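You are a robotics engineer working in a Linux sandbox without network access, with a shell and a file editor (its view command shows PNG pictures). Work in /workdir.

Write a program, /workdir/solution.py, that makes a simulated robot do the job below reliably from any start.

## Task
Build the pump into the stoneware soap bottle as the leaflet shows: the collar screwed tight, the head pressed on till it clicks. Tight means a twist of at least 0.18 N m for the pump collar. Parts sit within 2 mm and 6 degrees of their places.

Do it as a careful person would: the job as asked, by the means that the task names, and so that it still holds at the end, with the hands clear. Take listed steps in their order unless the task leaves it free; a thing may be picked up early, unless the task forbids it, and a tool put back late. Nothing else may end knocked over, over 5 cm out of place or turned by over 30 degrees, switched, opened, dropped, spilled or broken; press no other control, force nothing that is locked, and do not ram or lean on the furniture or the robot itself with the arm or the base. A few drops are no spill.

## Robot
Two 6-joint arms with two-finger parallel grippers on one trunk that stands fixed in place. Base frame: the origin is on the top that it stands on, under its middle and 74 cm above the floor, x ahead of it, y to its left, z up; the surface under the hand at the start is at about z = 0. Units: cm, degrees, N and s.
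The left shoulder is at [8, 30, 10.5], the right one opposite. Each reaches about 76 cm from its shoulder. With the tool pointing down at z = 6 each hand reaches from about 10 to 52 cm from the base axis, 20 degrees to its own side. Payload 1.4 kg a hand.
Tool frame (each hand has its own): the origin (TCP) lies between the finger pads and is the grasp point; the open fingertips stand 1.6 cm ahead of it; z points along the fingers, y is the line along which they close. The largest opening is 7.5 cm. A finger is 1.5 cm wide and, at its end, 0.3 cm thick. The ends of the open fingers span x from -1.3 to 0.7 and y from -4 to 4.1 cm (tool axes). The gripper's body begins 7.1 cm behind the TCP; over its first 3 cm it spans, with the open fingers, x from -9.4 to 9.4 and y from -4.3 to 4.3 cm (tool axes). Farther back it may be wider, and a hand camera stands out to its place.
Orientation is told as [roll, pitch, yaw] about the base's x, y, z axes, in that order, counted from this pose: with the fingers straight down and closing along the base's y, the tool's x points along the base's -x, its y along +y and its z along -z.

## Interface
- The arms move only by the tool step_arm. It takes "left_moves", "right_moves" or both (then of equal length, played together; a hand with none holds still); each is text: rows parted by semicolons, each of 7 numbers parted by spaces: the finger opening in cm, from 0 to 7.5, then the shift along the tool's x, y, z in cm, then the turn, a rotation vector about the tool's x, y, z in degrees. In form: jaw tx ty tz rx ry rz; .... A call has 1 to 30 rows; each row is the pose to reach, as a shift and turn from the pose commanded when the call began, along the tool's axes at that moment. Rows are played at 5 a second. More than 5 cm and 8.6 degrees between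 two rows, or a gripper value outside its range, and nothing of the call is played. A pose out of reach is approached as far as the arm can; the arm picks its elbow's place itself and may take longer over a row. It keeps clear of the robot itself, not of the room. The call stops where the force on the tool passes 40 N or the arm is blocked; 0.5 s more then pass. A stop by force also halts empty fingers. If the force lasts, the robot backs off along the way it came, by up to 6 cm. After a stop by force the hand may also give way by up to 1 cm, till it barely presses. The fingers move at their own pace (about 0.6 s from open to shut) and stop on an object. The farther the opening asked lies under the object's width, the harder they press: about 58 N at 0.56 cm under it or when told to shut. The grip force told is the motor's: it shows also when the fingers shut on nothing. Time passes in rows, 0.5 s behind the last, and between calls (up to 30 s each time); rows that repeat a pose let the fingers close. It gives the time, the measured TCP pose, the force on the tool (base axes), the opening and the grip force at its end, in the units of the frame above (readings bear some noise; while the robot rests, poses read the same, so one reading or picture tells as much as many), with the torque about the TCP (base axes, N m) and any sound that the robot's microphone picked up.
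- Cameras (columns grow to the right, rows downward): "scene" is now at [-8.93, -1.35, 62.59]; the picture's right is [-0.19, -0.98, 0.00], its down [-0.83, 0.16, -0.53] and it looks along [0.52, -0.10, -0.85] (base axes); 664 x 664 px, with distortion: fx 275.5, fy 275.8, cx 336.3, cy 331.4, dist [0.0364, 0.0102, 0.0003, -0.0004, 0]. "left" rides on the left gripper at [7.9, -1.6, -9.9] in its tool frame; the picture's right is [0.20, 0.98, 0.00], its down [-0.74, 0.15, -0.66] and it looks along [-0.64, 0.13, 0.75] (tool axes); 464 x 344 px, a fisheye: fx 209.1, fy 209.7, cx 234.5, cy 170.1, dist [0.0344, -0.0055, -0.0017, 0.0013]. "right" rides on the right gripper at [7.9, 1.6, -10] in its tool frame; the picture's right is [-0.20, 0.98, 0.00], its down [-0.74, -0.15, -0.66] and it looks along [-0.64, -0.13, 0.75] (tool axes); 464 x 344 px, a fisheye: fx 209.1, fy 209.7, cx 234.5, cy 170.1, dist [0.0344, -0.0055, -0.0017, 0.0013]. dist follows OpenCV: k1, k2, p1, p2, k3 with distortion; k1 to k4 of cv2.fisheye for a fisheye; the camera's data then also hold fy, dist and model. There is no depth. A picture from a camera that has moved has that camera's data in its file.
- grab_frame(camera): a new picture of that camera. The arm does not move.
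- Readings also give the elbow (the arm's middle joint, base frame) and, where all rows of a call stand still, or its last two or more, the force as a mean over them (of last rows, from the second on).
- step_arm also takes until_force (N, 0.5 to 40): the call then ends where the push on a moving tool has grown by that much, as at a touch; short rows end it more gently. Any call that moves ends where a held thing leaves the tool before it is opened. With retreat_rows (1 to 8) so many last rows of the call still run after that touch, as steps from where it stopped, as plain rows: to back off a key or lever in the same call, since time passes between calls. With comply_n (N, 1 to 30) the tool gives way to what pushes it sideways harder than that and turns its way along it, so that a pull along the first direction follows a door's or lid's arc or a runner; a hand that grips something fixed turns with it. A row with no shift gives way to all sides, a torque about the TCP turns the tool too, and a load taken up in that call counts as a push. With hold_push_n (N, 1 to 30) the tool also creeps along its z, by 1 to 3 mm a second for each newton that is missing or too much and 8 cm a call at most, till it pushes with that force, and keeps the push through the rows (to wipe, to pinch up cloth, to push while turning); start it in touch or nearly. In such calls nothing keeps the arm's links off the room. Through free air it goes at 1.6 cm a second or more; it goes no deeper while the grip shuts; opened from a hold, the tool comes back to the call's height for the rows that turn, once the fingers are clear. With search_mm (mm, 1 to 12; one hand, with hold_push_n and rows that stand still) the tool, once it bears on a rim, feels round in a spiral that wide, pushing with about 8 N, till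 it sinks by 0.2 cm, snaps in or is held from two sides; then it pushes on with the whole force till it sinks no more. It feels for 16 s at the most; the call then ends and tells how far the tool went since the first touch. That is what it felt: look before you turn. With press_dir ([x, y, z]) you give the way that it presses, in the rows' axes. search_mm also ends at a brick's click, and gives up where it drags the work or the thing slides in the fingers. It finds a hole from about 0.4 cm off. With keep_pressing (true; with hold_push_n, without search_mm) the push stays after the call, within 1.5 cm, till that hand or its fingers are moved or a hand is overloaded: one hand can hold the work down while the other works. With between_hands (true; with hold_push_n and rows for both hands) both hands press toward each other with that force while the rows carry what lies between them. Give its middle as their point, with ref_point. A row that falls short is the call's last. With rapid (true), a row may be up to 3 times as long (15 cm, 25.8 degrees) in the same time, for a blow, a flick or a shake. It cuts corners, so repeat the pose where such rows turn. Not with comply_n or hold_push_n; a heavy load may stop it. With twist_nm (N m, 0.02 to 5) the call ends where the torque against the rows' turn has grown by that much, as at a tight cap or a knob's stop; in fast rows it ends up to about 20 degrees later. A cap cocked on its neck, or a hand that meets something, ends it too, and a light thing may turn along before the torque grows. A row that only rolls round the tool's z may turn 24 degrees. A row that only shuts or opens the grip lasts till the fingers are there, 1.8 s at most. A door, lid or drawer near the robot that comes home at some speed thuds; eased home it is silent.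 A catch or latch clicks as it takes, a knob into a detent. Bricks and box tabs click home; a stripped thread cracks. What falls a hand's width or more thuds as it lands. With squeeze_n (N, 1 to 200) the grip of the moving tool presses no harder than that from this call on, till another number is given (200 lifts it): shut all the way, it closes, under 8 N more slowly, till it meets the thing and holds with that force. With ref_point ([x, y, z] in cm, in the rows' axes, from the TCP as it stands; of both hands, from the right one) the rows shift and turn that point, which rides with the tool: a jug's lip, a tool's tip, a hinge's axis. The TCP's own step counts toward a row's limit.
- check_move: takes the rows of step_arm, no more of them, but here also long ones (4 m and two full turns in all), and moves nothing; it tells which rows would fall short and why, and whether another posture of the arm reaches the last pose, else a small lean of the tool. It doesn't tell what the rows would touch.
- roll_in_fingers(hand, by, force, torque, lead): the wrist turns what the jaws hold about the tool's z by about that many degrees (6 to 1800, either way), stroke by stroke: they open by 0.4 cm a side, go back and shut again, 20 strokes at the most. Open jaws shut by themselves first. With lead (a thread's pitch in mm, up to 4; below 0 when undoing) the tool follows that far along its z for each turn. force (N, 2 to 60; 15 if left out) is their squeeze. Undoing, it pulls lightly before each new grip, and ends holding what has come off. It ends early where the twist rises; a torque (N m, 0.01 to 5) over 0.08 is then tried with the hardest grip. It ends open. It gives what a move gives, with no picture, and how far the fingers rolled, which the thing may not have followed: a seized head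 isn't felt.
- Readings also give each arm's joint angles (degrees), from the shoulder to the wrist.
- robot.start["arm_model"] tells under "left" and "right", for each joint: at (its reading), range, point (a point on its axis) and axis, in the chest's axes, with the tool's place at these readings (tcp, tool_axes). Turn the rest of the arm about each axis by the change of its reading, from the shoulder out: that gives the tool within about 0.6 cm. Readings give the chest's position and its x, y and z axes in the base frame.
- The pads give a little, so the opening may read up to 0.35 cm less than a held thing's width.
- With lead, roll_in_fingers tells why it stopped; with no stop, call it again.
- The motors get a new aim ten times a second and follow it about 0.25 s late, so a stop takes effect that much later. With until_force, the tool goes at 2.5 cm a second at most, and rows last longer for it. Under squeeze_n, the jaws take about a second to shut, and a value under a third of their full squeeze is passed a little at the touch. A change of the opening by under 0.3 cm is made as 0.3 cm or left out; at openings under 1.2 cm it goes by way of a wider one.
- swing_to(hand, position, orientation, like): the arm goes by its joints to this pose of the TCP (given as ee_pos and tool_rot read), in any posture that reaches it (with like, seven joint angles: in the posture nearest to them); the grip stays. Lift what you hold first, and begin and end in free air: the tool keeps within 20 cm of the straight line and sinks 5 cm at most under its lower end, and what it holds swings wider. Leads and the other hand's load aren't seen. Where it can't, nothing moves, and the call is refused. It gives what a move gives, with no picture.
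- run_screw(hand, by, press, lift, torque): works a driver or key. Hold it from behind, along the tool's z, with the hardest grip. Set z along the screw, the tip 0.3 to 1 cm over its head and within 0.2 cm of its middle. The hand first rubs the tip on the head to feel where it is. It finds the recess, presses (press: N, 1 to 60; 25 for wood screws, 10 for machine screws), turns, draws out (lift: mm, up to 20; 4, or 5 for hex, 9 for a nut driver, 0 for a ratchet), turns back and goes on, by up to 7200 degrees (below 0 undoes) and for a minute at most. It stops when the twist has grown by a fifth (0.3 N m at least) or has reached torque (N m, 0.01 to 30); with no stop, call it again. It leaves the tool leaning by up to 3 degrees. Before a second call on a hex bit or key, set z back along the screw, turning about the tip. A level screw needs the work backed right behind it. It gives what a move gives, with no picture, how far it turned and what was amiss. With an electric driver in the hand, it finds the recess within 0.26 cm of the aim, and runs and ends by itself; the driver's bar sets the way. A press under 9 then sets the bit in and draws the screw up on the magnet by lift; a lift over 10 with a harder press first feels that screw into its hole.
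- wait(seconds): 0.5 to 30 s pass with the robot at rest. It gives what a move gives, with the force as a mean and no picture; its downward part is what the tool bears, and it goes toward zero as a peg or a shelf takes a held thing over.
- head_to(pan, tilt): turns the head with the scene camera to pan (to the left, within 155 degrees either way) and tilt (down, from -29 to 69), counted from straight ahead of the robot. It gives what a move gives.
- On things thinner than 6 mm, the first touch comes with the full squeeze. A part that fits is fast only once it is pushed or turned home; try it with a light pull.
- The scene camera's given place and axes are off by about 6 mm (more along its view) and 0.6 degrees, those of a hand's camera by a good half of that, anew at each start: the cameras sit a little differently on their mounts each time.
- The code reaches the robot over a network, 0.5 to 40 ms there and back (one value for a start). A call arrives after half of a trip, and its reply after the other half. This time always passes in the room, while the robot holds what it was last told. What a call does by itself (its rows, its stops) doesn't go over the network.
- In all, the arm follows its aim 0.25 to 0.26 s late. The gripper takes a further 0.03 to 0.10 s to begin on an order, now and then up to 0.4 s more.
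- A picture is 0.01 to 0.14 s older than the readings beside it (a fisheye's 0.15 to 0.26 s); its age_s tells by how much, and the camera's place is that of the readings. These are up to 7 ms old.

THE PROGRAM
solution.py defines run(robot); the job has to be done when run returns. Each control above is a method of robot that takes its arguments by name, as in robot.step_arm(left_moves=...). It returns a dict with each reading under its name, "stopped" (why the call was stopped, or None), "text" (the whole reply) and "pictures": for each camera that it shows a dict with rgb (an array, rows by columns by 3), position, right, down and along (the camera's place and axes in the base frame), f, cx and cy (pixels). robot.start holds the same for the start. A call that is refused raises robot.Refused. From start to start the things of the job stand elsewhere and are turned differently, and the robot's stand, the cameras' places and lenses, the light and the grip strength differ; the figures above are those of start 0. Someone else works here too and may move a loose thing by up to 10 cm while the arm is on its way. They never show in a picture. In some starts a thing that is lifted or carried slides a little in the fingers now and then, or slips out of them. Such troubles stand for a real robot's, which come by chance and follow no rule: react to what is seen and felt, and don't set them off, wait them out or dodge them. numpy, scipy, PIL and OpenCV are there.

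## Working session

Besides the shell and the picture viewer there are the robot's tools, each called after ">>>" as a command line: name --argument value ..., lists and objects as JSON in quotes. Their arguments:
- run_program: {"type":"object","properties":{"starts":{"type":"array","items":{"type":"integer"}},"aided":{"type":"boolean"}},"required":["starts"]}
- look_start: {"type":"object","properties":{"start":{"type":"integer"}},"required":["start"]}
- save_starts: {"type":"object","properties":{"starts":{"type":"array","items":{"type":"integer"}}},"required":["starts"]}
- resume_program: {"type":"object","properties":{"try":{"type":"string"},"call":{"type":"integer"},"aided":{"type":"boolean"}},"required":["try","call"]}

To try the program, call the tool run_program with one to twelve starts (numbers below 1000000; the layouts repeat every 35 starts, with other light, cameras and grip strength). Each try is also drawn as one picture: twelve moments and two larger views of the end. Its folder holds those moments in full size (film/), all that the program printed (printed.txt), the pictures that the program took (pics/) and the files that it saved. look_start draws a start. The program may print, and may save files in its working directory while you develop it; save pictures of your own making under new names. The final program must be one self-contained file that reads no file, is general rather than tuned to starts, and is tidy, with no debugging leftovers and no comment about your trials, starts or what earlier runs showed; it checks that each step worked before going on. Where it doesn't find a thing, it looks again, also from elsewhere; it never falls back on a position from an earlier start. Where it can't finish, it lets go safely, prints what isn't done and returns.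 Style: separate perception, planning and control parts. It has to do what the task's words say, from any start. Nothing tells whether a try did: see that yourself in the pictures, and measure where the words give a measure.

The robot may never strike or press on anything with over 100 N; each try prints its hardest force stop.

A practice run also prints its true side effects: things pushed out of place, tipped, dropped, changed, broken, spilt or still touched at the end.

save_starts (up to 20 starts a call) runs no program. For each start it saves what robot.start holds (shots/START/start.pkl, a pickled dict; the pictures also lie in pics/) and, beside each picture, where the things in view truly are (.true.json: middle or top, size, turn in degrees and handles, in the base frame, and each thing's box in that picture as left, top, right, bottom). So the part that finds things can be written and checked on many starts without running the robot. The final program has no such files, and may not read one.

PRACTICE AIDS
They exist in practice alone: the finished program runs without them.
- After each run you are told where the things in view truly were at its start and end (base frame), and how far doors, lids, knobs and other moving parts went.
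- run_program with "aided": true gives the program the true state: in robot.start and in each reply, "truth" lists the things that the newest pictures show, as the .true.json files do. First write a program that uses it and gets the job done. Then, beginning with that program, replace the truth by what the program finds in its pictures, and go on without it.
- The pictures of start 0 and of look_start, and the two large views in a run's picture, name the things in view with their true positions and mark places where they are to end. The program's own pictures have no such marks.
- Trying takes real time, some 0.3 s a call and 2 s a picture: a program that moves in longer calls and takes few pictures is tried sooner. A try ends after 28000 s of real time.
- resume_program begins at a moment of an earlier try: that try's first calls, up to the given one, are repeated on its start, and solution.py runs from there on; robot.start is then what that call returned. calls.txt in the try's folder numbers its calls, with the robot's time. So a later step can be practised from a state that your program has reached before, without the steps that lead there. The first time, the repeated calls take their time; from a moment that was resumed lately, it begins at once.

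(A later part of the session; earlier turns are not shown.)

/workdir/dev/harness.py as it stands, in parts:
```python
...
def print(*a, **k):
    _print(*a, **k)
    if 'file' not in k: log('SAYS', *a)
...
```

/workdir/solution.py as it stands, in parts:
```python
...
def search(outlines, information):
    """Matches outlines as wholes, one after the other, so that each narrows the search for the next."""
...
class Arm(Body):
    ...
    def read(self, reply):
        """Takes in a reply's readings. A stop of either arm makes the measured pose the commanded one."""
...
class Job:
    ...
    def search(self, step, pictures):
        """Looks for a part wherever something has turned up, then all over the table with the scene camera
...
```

View /workdir/tmp/v.png

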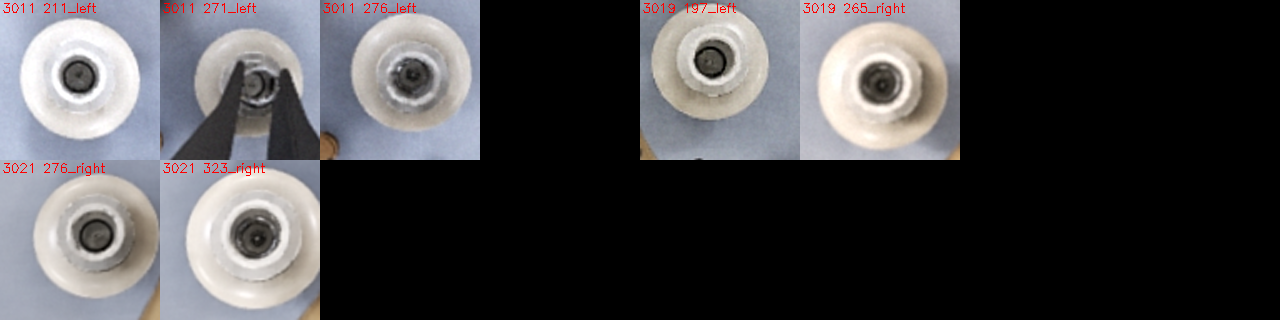

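```bash
cd /workdir && cat src/10_geometry.py src/20_shapes.py src/31_kinds.py
```

```text
"""Builds the pump into the soap bottle: gasket, barrel, ball, spring, piston, collar and head.

Perception fits known shapes to the edges in the pictures, and learns from the work board how each
arm differs from its readings. Planning chooses grips, routes and places to look from. Control moves
the arms, one hand working while the other one watches. The job checks each step before the next.
Lengths are in cm and angles in degrees.
"""

import copy
import itertools
from collections import defaultdict, namedtuple

import cv2
import numpy as np
from scipy.linalg import block_diag
from scipy.spatial import ConvexHull
from scipy.spatial.distance import cdist
from scipy.spatial.transform import Rotation

# ======================================================================================
# GEOMETRY: rigid poses (4 x 4 matrices) and the kinematics of the arms
# ======================================================================================

RAD = np.pi / 180
UP = np.array([0.0, 0.0, 1.0])
SIDE = {"left": 1, "right": -1}
OTHER = {"left": "right", "right": "left"}


def unit(v):
    v = np.asarray(v, float)
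    return v / (np.linalg.norm(v, axis=-1, keepdims=True) + 1e-12)


def rot(vector):
    """Rotation matrix of a rotation vector in degrees."""
    return cv2.Rodrigues(np.asarray(vector, float) * RAD)[0]


def rotvec(matrix):
    """Rotation vector, in degrees, of a rotation matrix."""
    m = matrix
    v = np.array([m[2, 1] - m[1, 2], m[0, 2] - m[2, 0], m[1, 0] - m[0, 1]]) / 2
    sine, cosine = np.linalg.norm(v), (np.trace(m[:3, :3]) - 1) / 2
    if sine < 1e-6 and cosine < 0:
        return cv2.Rodrigues(np.ascontiguousarray(m[:3, :3]))[0].ravel() / RAD
    return v * np.arctan2(sine, cosine) / max(sine, 1e-12) / RAD


def rot_x(angle):
    c, s = np.cos(angle * RAD), np.sin(angle * RAD)
    return np.array([[1, 0, 0], [0, c, -s], [0, s, c]])


def rot_y(angle):
    c, s = np.cos(angle * RAD), np.sin(angle * RAD)
    return np.array([[c, 0, s], [0, 1, 0], [-s, 0, c]])


def rot_z(angle):
    c, s = np.cos(angle * RAD), np.sin(angle * RAD)
    return np.array([[c, -s, 0], [s, c, 0], [0, 0, 1]])


CIRCLE = np.array([rot_z(turn)[:, 0] for turn in range(0, 360, 15)])


def angle_between(a, b):
    return np.arccos(np.clip(unit(a) @ unit(b), -1, 1)) / RAD


def rot_between(a, b):
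    """The smallest rotation that takes direction a to direction b."""
    axis = np.cross(a, b)
    if np.linalg.norm(axis) < 1e-9:
        axis = np.cross(a, [0.6, 0.8, 0.0] if abs(unit(a)[2]) > 0.5 else UP)
    return rot(unit(axis) * angle_between(a, b))


def heading(v):
    return np.arctan2(v[1], v[0]) / RAD


def wrap(angle):
    return (angle + 180) % 360 - 180


def pose(position=(0, 0, 0), rotation=None):
    t = np.eye(4)
    t[:3, 3] = position
    if rotation is not None:
        t[:3, :3] = rotation
    return t


def inverse(t):
    return pose(-t[:3, :3].T @ t[:3, 3], t[:3, :3].T)


def apply(t, points):
    return np.asarray(points, float) @ t[:3, :3].T + t[:3, 3]


def shifted(t, shift):
    return pose(t[:3, 3] + shift, t[:3, :3])


def turned(t, rotation, about):
    return pose(about + rotation @ (t[:3, 3] - about), rotation @ t[:3, :3])


def moved(t, twist):
    """t shifted by twist[:3] and turned about its own origin by twist[3:], in base axes."""
    return pose(t[:3, 3] + twist[:3], rot(twist[3:]) @ t[:3, :3])


def difference(a, b):
    """The twist that moves pose b to pose a."""
    return np.r_[a[:3, 3] - b[:3, 3], rotvec(a[:3, :3] @ b[:3, :3].T)]


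def twists_about(axes, points, origin):
    """Twists at origin (as columns) of turns by one degree about these lines."""
    return np.hstack([np.cross(axes, origin - points) * RAD, axes]).T


JOINT_LOW = np.array([-148.0, -88, -66, -88, -88, -118])  # short of a straight elbow, which could flip over
JOINT_HIGH = np.array([148.0, 118, 85, 88, 88, 118])
STRETCHED = -48  # the elbow opens further than this only where it has to
TOOL_DOWN = np.diag([-1.0, 1.0, -1.0])
FLANGE_TO_TOOL = np.array([[0.0, 0, 1], [0, 1, 0], [-1, 0, 0]])
UPPER_ARM, FOREARM, WRIST = 26.4, np.array([24.5, 0, 6.0]), 7.4
WRIST_TO_TCP = np.array([4.4, 0, 16.63])


def shoulder(hand):
    return np.array([6.0, 30.0 * SIDE[hand], 10.5])


def chain(hand, q):
    """Points on the joints' axes, those axes, and the tool's pose."""
    r0 = rot_z(q[0])
    r1, r2, r3 = (r0 @ rot_y(a) for a in np.cumsum(q[1:4]))
    r4 = r3 @ rot_z(q[4])
    tool = r4 @ rot_x(q[5]) @ FLANGE_TO_TOOL
    points = shoulder(hand) + np.cumsum(
        [np.zeros(3), r0[:, 0] * 2, r1[:, 2] * UPPER_ARM, r2 @ FOREARM, r3[:, 0] * WRIST, np.zeros(3)], axis=0)
    axes = np.array([UP, r0[:, 1], r0[:, 1], r0[:, 1], r3[:, 2], r4[:, 0]])
    return points, axes, pose(points[5] + tool @ WRIST_TO_TCP, tool)


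def forward(hand, q):
    return chain(hand, q)[2]


def backward(hand, t):
    """Joint angles of a tool pose (elbow up), or None beyond the arm's length."""
    wrist = t[:3, 3] - t[:3, :3] @ WRIST_TO_TCP - shoulder(hand)
    yaw = heading(wrist)
    m = rot_z(-yaw) @ t[:3, :3] @ FLANGE_TO_TOOL.T
    pitch = np.arctan2(-m[2, 0], m[0, 0])
    out = np.hypot(wrist[0], wrist[1]) - 2 - WRIST * np.cos(pitch)
    up = wrist[2] + WRIST * np.sin(pitch)
    fore = np.hypot(FOREARM[0], FOREARM[2])
    cosine = (out ** 2 + up ** 2 - UPPER_ARM ** 2 - fore ** 2) / (2 * UPPER_ARM * fore)
    if abs(cosine) > 1:
        return None
    bend = np.arccos(cosine)
    lift = np.arctan2(out, up) - np.arctan2(fore * np.sin(bend), UPPER_ARM + fore * cosine)
    elbow = bend - np.arctan2(FOREARM[0], FOREARM[2])
    return np.array([yaw * RAD, lift, elbow, pitch - lift - elbow, np.arcsin(np.clip(m[1, 0], -1, 1)),
                     np.arctan2(-m[1, 2], m[1, 1])]) / RAD


def joint_margin(q):
    return -99.0 if q is None else min((q - JOINT_LOW).min(), (JOINT_HIGH - q).min())


def sweep(change):
    """About how many cm the hand travels, at most, when its joints change by so many degrees."""
    return np.abs(change) @ [45, 45, 40, 26, 19, 12] * RAD


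def tool_axes(azimuth, lean):
    """Tool pointing down with its back (-x) towards azimuth; a positive lean swings the
    fingers that way and the camera under the hand, a negative one the camera over it."""
    return rot_z(azimuth) @ rot_y(-lean) @ TOOL_DOWN


# ======================================================================================
# MODELS: the shapes of the things and of the gripper
# ======================================================================================


class Lathe:
    """A solid of revolution about the z axis of `frame`. The profile lists (radius, height)
    corners, going out along the bottom, up the outside and back in along the top. The corners
    numbered in `creases` show as an edge even where both their faces are seen."""

    CELL, BORDER = 0.02, 0.6

    def __init__(self, profile, frame=None, creases=()):
        self.frame, self.creases = np.eye(4) if frame is None else frame, creases
        self.corners = np.array(profile, float)
        along = unit(np.roll(self.corners, -1, 0) - self.corners)
        self.faces = np.stack([along[:, 1], -along[:, 0]], 1)
        self.low = np.array([0, self.corners[:, 1].min() - self.BORDER])
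        self.high = self.corners.max(0) + self.BORDER
        width, height = ((self.high - self.low) / self.CELL).astype(int) + 2
        inside = np.zeros((height, width), np.uint8)
        cv2.fillPoly(inside, [np.round((self.corners - self.low) / self.CELL).astype(np.int32)], 1)
        self.table = self.CELL * (cv2.distanceTransform(1 - inside, cv2.DIST_L2, 5)
                                  - cv2.distanceTransform(inside, cv2.DIST_L2, 5) + inside)

    def distance(self, points):
        p = apply(inverse(self.frame), points)
        flat = np.stack([np.hypot(p[..., 0], p[..., 1]), p[..., 2]], -1)
        near = np.clip(flat, self.low, self.high)
        cell = np.round((near - self.low) / self.CELL).astype(int)
        return self.table[cell[..., 1], cell[..., 0]] + np.linalg.norm(flat - near, axis=-1)

    def shell(self):
        """Points spread over the surface."""
        rings = [start + share * (end - start) for start, end in zip(self.corners, np.roll(self.corners, -1, 0))
                 for share in np.arange(0, 1, 1 / (1 + int(np.linalg.norm(end - start) / 1.2)))]
        points = np.vstack([[rot_z(turn)[:, 0] * r + UP * z for turn in np.arange(0, 360, 90 / (1 + int(r * 2)))]
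                            for r, z in rings])
        return apply(self.frame, points[np.unique((points / 0.3).round(), axis=0, return_index=True)[1]])

    def outline(self, eye, step):
        """Points where the solid ends as seen from eye, and the outward normals there."""
        eye = apply(inverse(self.frame), eye)
        reach, towards = np.hypot(eye[0], eye[1]) + 1e-9, np.arctan2(eye[1], eye[0])
        rows = [np.zeros((0, 5))]
        for i, (r, z) in enumerate(self.corners):
            before, after = self.faces[i - 1], self.faces[i]
            if r > 0 and before[0] * after[1] > before[1] * after[0]:
                turn = np.linspace(-np.pi, np.pi, max(8, int(2 * np.pi * r / step)), endpoint=False)
                view = np.stack([reach * np.cos(turn) - r, np.full_like(turn, eye[2] - z)], 1)
                a, b = view @ before, view @ after
                normal = unit(np.sign(a)[:, None] * (a[:, None] * after - b[:, None] * before))
                shown = (a * b < 0) | (np.minimum(a, b) > 0) & (i in self.creases)
                rows.append(np.column_stack([np.tile([r, z], (len(turn), 1)), normal, turn])[shown])
            end = self.corners[(i + 1) % len(self.corners)]
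            if after[0] > 0.05:
                cosine = (after[0] * r + after[1] * (z - eye[2])) / (after[0] * reach)
                count = int(np.linalg.norm(end - [r, z]) / step + 0.5)
                if abs(cosine) < 1 and count:
                    line = [r, z] + (np.arange(count)[:, None] + 0.5) / count * (end - [r, z])
                    rows += [np.column_stack([line, np.tile([*after, side * np.arccos(cosine)], (count, 1))])
                             for side in (-1, 1)]
        r, z, out, up, turn = np.vstack(rows).T
        c, s = np.cos(turn + towards), np.sin(turn + towards)
        return (apply(self.frame, np.stack([r * c, r * s, z], 1)),
                np.stack([out * c, out * s, up], 1) @ self.frame[:3, :3].T)


class Hull:
    """The convex solid round some corners."""

    def __init__(self, corners):
        self.corners = np.array(corners, float)
        hull = ConvexHull(self.corners)
        self.planes = np.unique(hull.equations.round(6), axis=0)
        self.edges = [(self.corners[np.delete(hull.simplices[i], k)], hull.equations[[i, j]])
                      for i, row in enumerate(hull.neighbors) for k, j in enumerate(row) if i < j]

    def distance(self, points):
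        return (points @ self.planes[:, :3].T + self.planes[:, 3]).max(-1)

    def shell(self):
        return self.corners

    def hides(self, eye, points, swell):
        start = self.planes[:, :3] @ eye + self.planes[:, 3] - swell
        rate = (points - eye) @ self.planes[:, :3].T + 1e-9
        cut = -start / rate
        return np.where(rate < 0, cut, 0).max(-1) < np.where(rate > 0, cut, 1).min(-1)

    def outline(self, eye, step):
        points, normals = [np.zeros((0, 3))], [np.zeros((0, 3))]
        for (start, end), planes in self.edges:
            a, b = planes[:, :3] @ eye + planes[:, 3]
            if a * b < 0:
                count = max(1, int(np.linalg.norm(end - start) / step))
                points.append(start + (np.arange(count)[:, None] + 0.5) / count * (end - start))
                normals.append(np.tile(unit(abs(b) * planes[0, :3] + abs(a) * planes[1, :3]), (count, 1)))
        return np.vstack(points), np.vstack(normals)


def loft(*sections):
    """The hull of rectangles, each given as (z, low x, high x, low y, high y)."""
    return Hull([(x, y, z) for z, x0, x1, y0, y1 in sections for x in (x0, x1) for y in (y0, y1)])


BOARD_HALF, BOARD_TOP, BOARD_BEVEL = np.array([14.0, 20.0]), 1.2, 0.3


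class Slab:
    """The work board: x across its depth, y along its width, with rounded edges."""

    def distance(self, points):
        d = np.abs(points - UP * BOARD_TOP / 2) - [*BOARD_HALF, BOARD_TOP / 2] + BOARD_BEVEL
        return np.linalg.norm(np.maximum(d, 0), axis=-1) + np.minimum(d.max(-1), 0) - BOARD_BEVEL

    def shell(self):
        return np.array([[*-BOARD_HALF, 0], [*BOARD_HALF, BOARD_TOP]])

    def outline(self, eye, step):
        points, normals = [], []
        for axis, sign in ((0, 1), (0, -1), (1, 1), (1, -1)):
            out, along = np.eye(3)[axis] * sign, np.eye(3)[1 - axis]
            spine = out * (BOARD_HALF[axis] - BOARD_BEVEL) + UP * (BOARD_TOP - BOARD_BEVEL)
            if eye @ out > BOARD_HALF[axis]:
                spine[2] = BOARD_BEVEL - 0.08
            normal = unit(np.cross(along, eye - spine))
            normal *= np.sign(normal @ out)
            run = np.arange(1 - BOARD_HALF[1 - axis], BOARD_HALF[1 - axis] - 0.9, max(step, 0.6))
            points.append(spine + BOARD_BEVEL * normal + run[:, None] * along)
            normals.append(np.tile(normal, (len(run), 1)))
        return np.vstack(points), np.vstack(normals)


def rod(start, end, radius, count):
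    """Spheres (x, y, z, radius) along a line."""
    return np.column_stack([np.linspace(start, end, count), np.full(count, radius)])


def finger_spheres():
    rows = []
    for z, back in ((1.45, -0.7), (1.05, -1.1), (0.6, -1.55), (0.1, -2.0), (-0.5, -2.6), (-1.2, -3.3),
                    (-2.0, -4.1), (-2.9, -5.1), (-3.9, -7.0), (-5.2, -9.7)):
        r = np.interp(z, [-4.5, -1.0, 1.4], [1.05, 0.36, 0.15])
        rows.append(rod([back + r, r, z], [0.68 - r, r, z], r, int((0.68 - back) / max(0.45, 1.3 * r)) + 1))
    return np.vstack(rows)


FINGER_SPHERES = finger_spheres()
FINGER_TIP = [(1.38, -0.43, 0.65, 0, 0.29), (-1.0, -2.56, 0.65, 0.05, 0.69)]
FINGER_ROOT = [(-1.0, -2.56, 0.65, 0.05, 0.69), (-4.0, -5.25, 0.65, 0.26, 1.87)]
FINGER_HULLS = [loft(*FINGER_TIP), loft(*FINGER_ROOT, (-5.7, -9.5, 0.65, 0.3, 2.25))]
FOREARM_RADII = [4.2, 5.4, 5.8, 5.8, 5.6, 5.0, 4.2]
PALM_HULL = loft((-5.5, -9.7, 0.7, -4.6, 4.6), (-8.6, -9.7, 0.7, -4.6, 4.6))


def gripper_spheres(hand, gap):
    finger = FINGER_SPHERES + [0, gap / 2, 0, 0]
    wide = max(4.4, gap / 2 + 2.3) - 1.5
    camera = [7.9, -1.6 * SIDE[hand], -10.7]
    return np.vstack([finger, finger * [1, -1, 1, 1], rod([-4.4, 0, -9.5], [-4.4, 0, -18], 3.1, 4),
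                      *[rod([x, -wide, -6.9], [x, wide, -6.9], 1.9, 4) for x in (-8, -5.7, -3.4, -1.1)],
                      rod([0, 0, -11.6], camera, 0.8, 6), [[*camera, 1.7]]])


class Figure:
    """An arm as it stands at joint angles q, as spheres; `load` adds spheres in the tool's frame."""

    def __init__(self, hand, base, q, gap, load=None):
        points, axes, tool = chain(hand, q)
        points, axes = apply(base, points), axes @ base[:3, :3].T
        self.tool, self.gap = base @ tool, gap
        hand_part = gripper_spheres(hand, gap)
        if load is not None:
            hand_part = np.vstack([load, hand_part])
        hand_part[:, :3] = apply(self.tool, hand_part[:, :3])
        self.links = np.vstack([rod(points[4] + axes[4] * 3.5, points[4] + axes[4] * 6.5, 3.5, 2),
                                rod(points[2], points[3], FOREARM_RADII, 7), rod(points[3], points[4], 3.6, 3)[1:]])
        self.spheres = np.vstack([hand_part, self.links])
        self.upper_arm = rod(points[1], points[2], 5.0, 6)

    def hides(self, eye, points, margin=0.0):
        local_eye, local = apply(inverse(self.tool), eye), apply(inverse(self.tool), points)
        swell = margin * np.linalg.norm(local_eye)
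        hidden = PALM_HULL.hides(local_eye, local, 0.1 + swell)
        for flip in ([1, 1, 1], [1, -1, 1]):
            for hull in FINGER_HULLS:
                hidden |= hull.hides(local_eye * flip - [0, self.gap / 2, 0],
                                     local * flip - [0, self.gap / 2, 0], 0.06 + swell)
        bulky = np.vstack([self.spheres[self.spheres[:, 3] > 2], self.spheres[-12:-11], self.upper_arm])
        bulky = bulky[np.linalg.norm(bulky[:, :3] - eye, axis=1) > bulky[:, 3] + 0.5]
        ahead = unit(points - eye) @ (bulky[:, :3] - eye).T
        crossed = (((bulky[:, :3] - eye) ** 2).sum(1) - ahead ** 2 < (bulky[:, 3] + swell) ** 2) & (ahead > 0)
        return hidden | (crossed & (ahead < np.linalg.norm(points - eye, axis=-1, keepdims=True))).any(-1)


BOARD_BLUENESS = 0.2  # in a picture without a colour cast


def soft(value, width):
    """0 well below zero, 1 well above it."""
    return 0.5 + 0.5 * np.tanh(value / width)


def blueness(rgb):
    return np.log((rgb[..., 2] + 8) / (rgb[..., 0] + 8))


def any_borders(inner, outer):
    return 1.0


def board_borders(inner, outer):
    return (soft(blueness(inner) + 0.03, 0.06) * soft(-0.08 - blueness(outer), 0.06)
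            * soft(blueness(inner) - blueness(outer) - 0.25, 0.08)
            * soft(np.minimum(inner.max(-1), outer.max(-1)) - 50, 10))


def black_borders(inner, outer):
    return soft(outer.max(-1) / (inner.max(-1) + 10) - 1.35, 0.15) * soft(120 - inner.max(-1), 15)


def white_borders(inner, outer):
    return soft(0.3 - np.abs(blueness(inner) + 0.05), 0.05) * soft(inner.max(-1) - 30, 12)


def blue_borders(inner, outer):
    return soft(blueness(inner) - 0.45, 0.1) * soft(blueness(inner) - blueness(outer) - 0.15, 0.08)


def brass_borders(inner, outer):
    return soft(-0.1 - blueness(inner), 0.1) * soft(blueness(outer) - blueness(inner), 0.15)


def wood_borders(inner, outer):
    return soft(-0.25 - blueness(inner), 0.08) * soft(blueness(outer) - blueness(inner) - 0.2, 0.1)


class Kind:
    """What is known of a thing: its solids, and how its edges look."""

    def __init__(self, name, solids, borders, contrast=0.5, opaque=True):
        self.name, self.solids, self.borders, self.contrast, self.opaque = name, solids, borders, contrast, opaque
        self.shell = np.vstack([solid.shell() for solid in solids])
        self.middle = (self.shell.min(0) + self.shell.max(0)) / 2
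        self.radius = np.linalg.norm(self.shell - self.middle, axis=1).max() + 0.1


def tube(start, end, radius):
    """A closed cylinder between two points."""
    start, end = np.array(start, float), np.array(end, float)
    length = np.linalg.norm(end - start)
    return Lathe([(0, 0), (radius, 0), (radius, length), (0, length)], pose(start, rot_between(UP, end - start)))


BOARD = Kind("board", [Slab()], board_borders, 0.2)
BOTTLE = Kind("bottle", [Lathe([(0, 0), (2.75, 0), (2.9, 0.15), (2.9, 8.0), (2.77, 8.45), (2.3, 8.76), (1.47, 8.82),
                                (1.47, 10.35), (1.42, 10.4), (1.14, 10.4), (1.14, 6), (0, 6)], creases=[9])],
              white_borders)
GASKET = Kind("gasket", [Lathe([(1.1, 0), (1.41, 0), (1.46, 0.05), (1.46, 0.22), (1.41, 0.27), (1.1, 0.27)])],
              black_borders)
BARREL = Kind("barrel", [Lathe([(0, 0), (0.3, 0), (0.3, 5.12), (1.07, 5.81), (1.07, 9.7), (1.455, 9.7), (1.455, 10),
                                (1.065, 10), (1.065, 10.79), (0.82, 10.79), (0.82, 7.1), (0, 7.1)], creases=[9])],
              white_borders, 0.3)
BALL = Kind("ball", [Lathe([(0.6 * np.sin(a), -0.6 * np.cos(a)) for a in np.linspace(0, np.pi, 13)])], any_borders)
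SPRING = Kind("spring", [tube([0, 0, 0], [0, 0, 2.2], 0.72)], any_borders, opaque=False)
PISTON = Kind("piston", [Lathe([(0, 0), (0.7, 0), (0.745, 0.05), (0.745, 0.9), (0.7, 0.96), (0.49, 0.96), (0.49, 3.54),
                                (0.45, 3.58), (0, 3.58)])], blue_borders)
COLLAR = Kind("collar", [Lathe([(1.57, 0), (1.88, 0), (1.88, 2.56), (1.83, 2.61), (1.27, 2.61), (1.27, 2.93),
                                (0.56, 2.93), (0.56, 2.3), (1.57, 2.3)], creases=[6])], brass_borders)
HEAD = Kind("head", [Lathe([(0.52, 0), (0.85, 0), (0.85, 0.96), (1.16, 0.96), (1.28, 1.08), (1.28, 2.02), (1.1, 2.2),
                            (0, 2.2), (0, 0.95), (0.52, 0.95)]),
                     tube([1.1, 0, 1.63], [3.75, 0, 1.63], 0.32), tube([3.65, 0, 1.66], [4.2, 0, 1.25], 0.32)],
            brass_borders)


def finger_pair(gap):
    return Kind("fingers", [loft(*[(z, x0, x1, side * (y0 + gap / 2), side * (y1 + gap / 2))
                                   for z, x0, x1, y0, y1 in sections])
                            for side in (1, -1) for sections in (FINGER_TIP, FINGER_ROOT)], black_borders, 0.3)


def peg(radius, height):
    return Kind("peg", [tube([0, 0, 0], [0, 0, height], radius)], wood_borders)


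BLOCK = Kind("block", [loft((0, -2, 2, -2, 2), (3.6, -2, 2, -2, 2))], wood_borders)
PEG_SEATS = {GASKET: (-5.5, 7.5, 2.12), BALL: (-6.0, -8.0, 2.95)}  # on the board, as are the fixtures' places
FIXTURES = [(BLOCK, (6, 13)), (peg(1.12, 0.9), PEG_SEATS[GASKET][:2]), (peg(0.6, 1.15), PEG_SEATS[BALL][:2]),
            (peg(0.42, 0.82), (-4.5, 14)), (peg(0.42, 0.6), (5.5, -14))]
```

```bash
cd /workdir && python3 - <<'EOF'
import ast,re,collections
s=open('solution.py').read(); t=ast.parse(s)
names=collections.Counter(re.findall(r'[A-Za-z_][A-Za-z_0-9]*',s))
defs=[n.name for n in ast.walk(t) if isinstance(n,(ast.FunctionDef,ast.ClassDef))]
consts=[x.id for n in t.body if isinstance(n,ast.Assign) for tg in n.targets for x in ast.walk(tg) if isinstance(x,ast.Name)]
attrs=[x.attr for x in ast.walk(t) if isinstance(x,ast.Attribute) and isinstance(x.ctx,ast.Store)]
print('used once:',sorted({n for n in defs+consts+attrs if names[n]<2}))
print([l for l in s.split('\n') if re.search(r'\bopen\(|truth|pickle|debug|TODO|trial|start \d|imwrite|import ',l)])
# unused locals / args
for f in ast.walk(t):
    if isinstance(f,ast.FunctionDef):
        st={x.id for x in ast.walk(f) if isinstance(x,ast.Name) and isinstance(x.ctx,ast.Store)}|{a.arg for a in f.args.args}
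        ld={x.id for x in ast.walk(f) if isinstance(x,ast.Name) and isinstance(x.ctx,ast.Load)}
        u=st-ld-{'_','self'}
        if u: print(f.name,f.lineno,u)
EOF
python3 -m pyflakes solution.py 2>&1 | head
```

```text
used once: []
['import copy', 'import itertools', 'from collections import defaultdict, namedtuple', 'import cv2', 'import numpy as np', 'from scipy.linalg import block_diag', 'from scipy.spatial import ConvexHull', 'from scipy.spatial.distance import cdist', 'from scipy.spatial.transform import Rotation', '        trials = [(0, self.LOOSE, 0), (0, self.FIRM, 0.08)] if unsure else [(0, self.FIRM, 0), (0, self.LOOSE, 0.08)]', '            trials += [(tip, self.LOOSE, 0.1) for tip in (20, -20, 40, -40, 60, -60)]', '        for tip, (shift, turn, reaches), margin in trials:', '        trials, middle = [], apply(at, thing.kind.middle)', '            trial = Thing(thing.kind, turned(at, rot(8 * way), middle))', '                self._ground(trial)', '                fit([trial], views, reaches, self.room.obstacles([thing]))', '            trials.append(trial)', '            if not is_outlined(thing.kind) or abs(trial.axis[2]) > 0.999 or trial.support > 0.7:', '        return max(trials, key=lambda trial: trial.support)', '            trial = self._outlined(thing, match.pose, pictures)', '            tried.append((3 * match.score / matches[0].score + trial.support, trial))', '            trial = Thing(kind, guess, spread(0.25, 7))', '            fit([trial], [copy.copy(picture) for picture in pictures], (10, 4, 2), others)', '            if trial.points > 60 and (best is None or trial.support > best.support):', '                best = trial', '        trial = Thing(BOTTLE, standing, spread([doubt, doubt, 0.01], 0.1))', '        fit([trial], [copy.copy(picture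)], reaches, self.room.obstacles([bottle]))', '        trial.support *= trial.points > 25', '        return trial', '        trial = self._outlined_bottle(picture, 0.7, (8, 3, 2))', '        self.room.things["bottle"].pose = trial.pose', '        return trial.support > least']
any_borders 652 {'outer', 'inner'}
white_borders 666 {'outer'}
python3.13: No module named pyflakes
```

>>> run_program --starts '[3024,3025,3026,3027,3028,3029,3030]'

```text
start 3024: the program ran to its end; ended at 2176 s after 1339 calls; force stops 0; side effects: none; picture: runs/062_start3024/film.png
truly, at the start (base frame, cm): stoneware bottle middle [41.0, 12.0, 6.4], turned 63.0 degrees; neck gasket middle [28.2, 15.5, 2.3], turned -93.0 degrees; pump barrel middle [40.8, -4.2, 2.2], turned -149.0 degrees; valve ball middle [26.9, 0.0, 2.9], turned -93.0 degrees; pump spring middle [20.1, 0.3, 2.3], turned -94.0 degrees; pump piston middle [28.1, 7.2, 3.0], turned -170.0 degrees; pump collar middle [45.1, -6.7, 2.7], turned -72.0 degrees; pump head middle [20.7, -11.2, 2.3], turned -35.0 degrees; blue work board middle [33.3, 7.8, 2.4], turned -93.0 degrees; soap pump leaflet middle [64.7, 0.9, 13.3], turned -85.0 degrees; salts carton middle [54.5, 65.5, 1.0], turned -175.0 degrees
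truly, at the end (base frame, cm): stoneware bottle middle [41.1, 12.0, 6.4], turned 59.0 degrees; pump piston middle [41.1, 12.0, 13.4], turned 131.0 degrees; pump collar middle [41.1, 12.0, 11.9], turned -68.0 degrees; pump head middle [32.8, 51.6, 1.1], turned -56.0 degrees; blue work board middle [33.3, 7.7, 2.4], turned -93.0 degrees
the gasket has slipped out of the fingers
the fingers did not get hold of the gasket
the piston has slipped out of the fingers
the head has slipped out of the fingers
the head is not to be found
the head is not to be found
the head is not to be found
the head is not to be found
the head is not to be found
the head is not to be found
the head is not to be found
the head is not to be found
the head is not to be found
the head is not to be found
the head is not to be found
the head is not to be found
the head is not to be found
the head is not to be found
the head could not be fitted
Not done: head

start 3025: the program ran to its end; ended at 1011 s after 634 calls; force stops 0; side effects: none; picture: runs/062_start3025/film.png
truly, at the start (base frame, cm): stoneware bottle middle [34.1, 2.4, 6.4], turned -30.0 degrees; neck gasket middle [27.8, 14.4, 2.3], turned -94.0 degrees; pump barrel middle [42.0, -5.6, 2.2], turned -2.0 degrees; valve ball middle [26.2, -1.0, 2.9], turned -94.0 degrees; pump spring middle [16.4, 13.0, 0.7], turned -82.0 degrees; pump piston middle [34.5, 17.1, 3.0], turned -122.0 degrees; pump collar middle [21.5, -14.6, 2.0], turned 53.0 degrees; pump head middle [21.8, 23.5, 2.3], turned -135.0 degrees; blue work board middle [32.7, 6.6, 2.4], turned -94.0 degrees; soap pump leaflet middle [60.5, 1.0, 13.3], turned -87.0 degrees; salts carton middle [54.5, 65.5, 1.0], turned -175.0 degrees
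truly, at the end (base frame, cm): stoneware bottle middle [34.0, 2.4, 6.4], turned -39.0 degrees; pump piston middle [34.0, 2.3, 13.4], turned -107.0 degrees; pump collar middle [34.0, 2.4, 11.9], turned 44.0 degrees; pump head middle [32.6, 3.1, 15.4], turned -119.0 degrees; blue work board middle [32.8, 6.6, 2.4], turned -94.0 degrees
the spring is not where it was seen
The pump is built.

start 3026: the program ran to its end; ended at 1191 s after 790 calls; force stops 0; side effects: none; picture: runs/062_start3026/film.png
truly, at the start (base frame, cm): stoneware bottle middle [40.8, -3.5, 6.4], turned 79.0 degrees; neck gasket middle [27.0, 7.1, 2.3], turned -92.0 degrees; pump barrel middle [27.9, 11.6, 2.2], turned 94.0 degrees; valve ball middle [25.9, -8.4, 2.9], turned -92.0 degrees; pump spring middle [48.2, -15.7, 1.1], turned -176.0 degrees; pump piston middle [36.8, 7.6, 3.0], turned -101.0 degrees; pump collar middle [22.7, -23.0, 1.8], turned -176.0 degrees; pump head middle [42.7, 11.7, 2.3], turned 27.0 degrees; salts carton middle [54.5, 55.5, 1.0], turned -175.0 degrees; blue work board middle [32.2, -0.6, 2.4], turned -92.0 degrees; soap pump leaflet middle [61.7, 3.8, 13.3], turned -89.0 degrees; lavender soap middle [54.0, 63.5, 1.1], turned 175.0 degrees; nail brush middle [66.0, 55.5, 1.1], turned 170.0 degrees; gift box leaflet middle [35.1, 70.0, 13.3], turned 90.0 degrees; upper deck middle [18.5, 65.0, 1.0], turned -90.0 degrees; boat funnel middle [9.5, 58.5, 2.2], turned -90.0 degrees
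truly, at the end (base frame, cm): stoneware bottle middle [40.7, -3.5, 6.4], turned 75.0 degrees; pump piston middle [40.7, -3.6, 13.4], turned -158.0 degrees; pump collar middle [40.7, -3.5, 11.9], turned -120.0 degrees; pump head middle [41.8, -4.6, 15.4], turned 46.0 degrees; blue work board middle [32.2, -0.6, 2.4], turned -92.0 degrees; upper deck middle [18.5, 65.0, 1.0], turned -90.0 degrees; salts carton middle [54.5, 55.5, 1.0], turned -175.0 degrees; gift box leaflet middle [35.1, 70.0, 13.3], turned 90.0 degrees
The pump is built.

start 3027: the program ran to its end; ended at 1432 s after 837 calls; force stops 0; side effects: none; picture: runs/062_start3027/film.png
truly, at the start (base frame, cm): stoneware bottle middle [36.9, 3.8, 6.4], turned 9.0 degrees; neck gasket middle [28.9, 8.0, 2.3], turned -96.0 degrees; pump barrel middle [18.2, 4.3, 1.5], turned 138.0 degrees; pump spring middle [42.6, -1.5, 2.3], turned -124.0 degrees; pump piston middle [29.6, -4.8, 3.0], turned 25.0 degrees; pump collar middle [44.5, -10.8, 2.7], turned -150.0 degrees; pump head middle [21.7, -8.0, 2.3], turned -97.0 degrees; blue work board middle [33.5, 0.0, 2.4], turned -96.0 degrees; salts carton middle [54.5, 55.5, 1.0], turned -175.0 degrees; soap pump leaflet middle [62.3, -3.8, 13.3], turned -89.0 degrees; lavender soap middle [54.0, 63.5, 1.1], turned 175.0 degrees; nail brush middle [66.0, 55.5, 1.1], turned 170.0 degrees; gift box leaflet middle [35.1, 70.0, 13.3], turned 90.0 degrees; upper deck middle [18.5, 65.0, 1.0], turned -90.0 degrees; boat funnel middle [9.5, 58.5, 2.2], turned -90.0 degrees; balm tin middle [65.5, 63.5, 1.0], turned 90.0 degrees
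truly, at the end (base frame, cm): stoneware bottle middle [37.0, 3.9, 6.4], turned 10.0 degrees; neck gasket middle [36.9, 3.8, 11.8], turned -43.0 degrees; pump barrel middle [36.9, 3.8, 7.6], turned 159.0 degrees; pump spring middle [36.9, 3.8, 10.6], turned 132.0 degrees; pump piston middle [65.3, 25.7, 0.7], turned 144.0 degrees; pump collar middle [44.5, -10.8, 2.7], turned -150.0 degrees; pump head middle [21.7, -8.0, 2.3], turned -97.0 degrees; boat funnel middle [9.5, 58.5, 2.2], turned -90.0 degrees; blue work board middle [33.5, 0.0, 2.4], turned -96.0 degrees; upper deck middle [18.5, 65.0, 1.0], turned -90.0 degrees; boat funnel middle [9.5, 64.0, 2.2], turned -90.0 degrees; gift box leaflet middle [35.1, 70.0, 13.3], turned 90.0 degrees; salts carton middle [54.5, 55.5, 1.0], turned -175.0 degrees
the piston has slipped out of the fingers
the piston has slipped out of the fingers
the piston is not to be found
the piston is not to be found
the piston is not to be found
the piston is not to be found
the piston is not to be found
the piston is not to be found
the piston is not to be found
the piston is not to be found
the piston is not to be found
the piston is not to be found
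the piston is not to be found
the piston is not to be found
the piston is not to be found
the piston could not be fitted
Not done: piston, collar, head

start 3028: the program ran to its end; ended at 951 s after 611 calls; force stops 0; side effects: none; picture: runs/062_start3028/film.png
truly, at the start (base frame, cm): stoneware bottle middle [38.1, -4.9, 6.4], turned 67.0 degrees; neck gasket middle [25.7, -1.3, 2.3], turned -84.0 degrees; pump barrel middle [46.2, -25.4, 2.2], turned -178.0 degrees; valve ball middle [26.7, -16.8, 2.9], turned -84.0 degrees; pump spring middle [29.0, 7.4, 2.3], turned 66.0 degrees; pump piston middle [30.5, -18.7, 3.0], turned 16.0 degrees; pump collar middle [21.0, -17.6, 2.7], turned -108.0 degrees; pump head middle [33.4, -28.3, 1.3], turned 128.0 degrees; blue work board middle [31.9, -8.2, 2.4], turned -84.0 degrees; salts carton middle [54.5, 50.5, 1.0], turned -175.0 degrees; soap pump leaflet middle [63.4, -13.5, 13.3], turned -87.0 degrees; lavender soap middle [54.0, 58.5, 1.1], turned 175.0 degrees; nail brush middle [66.0, 50.5, 1.1], turned 170.0 degrees; gift box leaflet middle [35.1, 65.0, 13.3], turned 90.0 degrees; upper deck middle [18.5, 60.0, 1.0], turned -90.0 degrees; boat funnel middle [9.5, 53.5, 2.2], turned -90.0 degrees
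truly, at the end (base frame, cm): stoneware bottle middle [38.0, -4.8, 6.4], turned 63.0 degrees; pump piston middle [38.0, -4.8, 13.4], turned -16.0 degrees; pump collar middle [38.0, -4.8, 11.9], turned -118.0 degrees; pump head middle [39.4, -5.5, 15.3], turned 61.0 degrees; blue work board middle [31.9, -8.2, 2.4], turned -84.0 degrees; upper deck middle [18.5, 60.0, 1.0], turned -90.0 degrees; gift box leaflet middle [35.1, 65.0, 13.3], turned 90.0 degrees; salts carton middle [54.5, 50.5, 1.0], turned -175.0 degrees; soap pump leaflet middle [63.4, -13.5, 13.3], turned -87.0 degrees; lavender soap middle [54.0, 58.5, 1.1], turned 175.0 degrees
The pump is built.

start 3029: the program ran to its end; ended at 1018 s after 655 calls; force stops 0; side effects: none; picture: runs/062_start3029/film.png
truly, at the start (base frame, cm): stoneware bottle middle [34.8, 3.8, 6.4], turned -102.0 degrees; neck gasket middle [27.6, 19.5, 2.3], turned -100.0 degrees; pump barrel middle [40.3, -2.4, 2.2], turned 32.0 degrees; pump spring middle [37.0, 25.3, 2.3], turned 136.0 degrees; pump piston middle [28.7, 0.6, 3.0], turned 105.0 degrees; pump collar middle [43.7, 12.0, 2.7], turned 126.0 degrees; pump head middle [20.4, 26.3, 1.3], turned 114.0 degrees; blue work board middle [31.8, 11.2, 2.4], turned -100.0 degrees; soap pump leaflet middle [64.0, 2.5, 13.3], turned -81.0 degrees; salts carton middle [54.5, 65.5, 1.0], turned -175.0 degrees
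truly, at the end (base frame, cm): stoneware bottle middle [35.0, 3.6, 6.4], turned -107.0 degrees; pump piston middle [35.1, 3.6, 13.4], turned 100.0 degrees; pump collar middle [35.0, 3.6, 11.9], turned 112.0 degrees; pump head middle [33.7, 2.8, 15.3], turned -61.0 degrees; blue work board middle [31.8, 11.2, 2.4], turned -100.0 degrees
the fingers did not get hold of the spring
the spring is not where it was seen
The pump is built.

start 3030: the program ran to its end; ended at 1044 s after 684 calls; force stops 0; side effects: none; picture: runs/062_start3030/film.png
truly, at the start (base frame, cm): stoneware bottle middle [39.5, 7.6, 6.4], turned 45.0 degrees; neck gasket middle [28.4, 10.9, 2.3], turned -93.0 degrees; pump barrel middle [27.0, 19.5, 2.2], turned -9.0 degrees; valve ball middle [27.1, -4.6, 2.9], turned -93.0 degrees; pump spring middle [22.8, -7.5, 2.3], turned 8.0 degrees; pump piston middle [30.0, 1.8, 3.0], turned 144.0 degrees; pump collar middle [26.5, -19.0, 1.5], turned 53.0 degrees; pump head middle [31.7, -9.2, 2.3], turned 157.0 degrees; blue work board middle [33.5, 3.1, 2.4], turned -93.0 degrees; soap pump leaflet middle [63.7, 7.4, 13.3], turned -95.0 degrees; salts carton middle [54.5, 60.5, 1.0], turned -175.0 degrees; nail brush middle [66.0, 60.5, 1.1], turned 170.0 degrees; lavender soap middle [54.0, 68.5, 1.1], turned 175.0 degrees
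truly, at the end (base frame, cm): stoneware bottle middle [33.2, 8.5, 6.4], turned 26.0 degrees; pump piston middle [33.2, 8.5, 13.4], turned 118.0 degrees; pump collar middle [33.2, 8.5, 11.9], turned 29.0 degrees; pump head middle [32.4, 9.8, 15.4], turned -148.0 degrees; blue work board middle [33.5, 3.1, 2.4], turned -93.0 degrees; soap pump leaflet middle [63.7, 7.4, 13.3], turned -95.0 degrees; salts carton middle [54.5, 60.5, 1.0], turned -175.0 degrees; upper deck middle [18.5, 70.0, 1.0], turned -90.0 degrees
the bottle has been moved
The pump is built.
```

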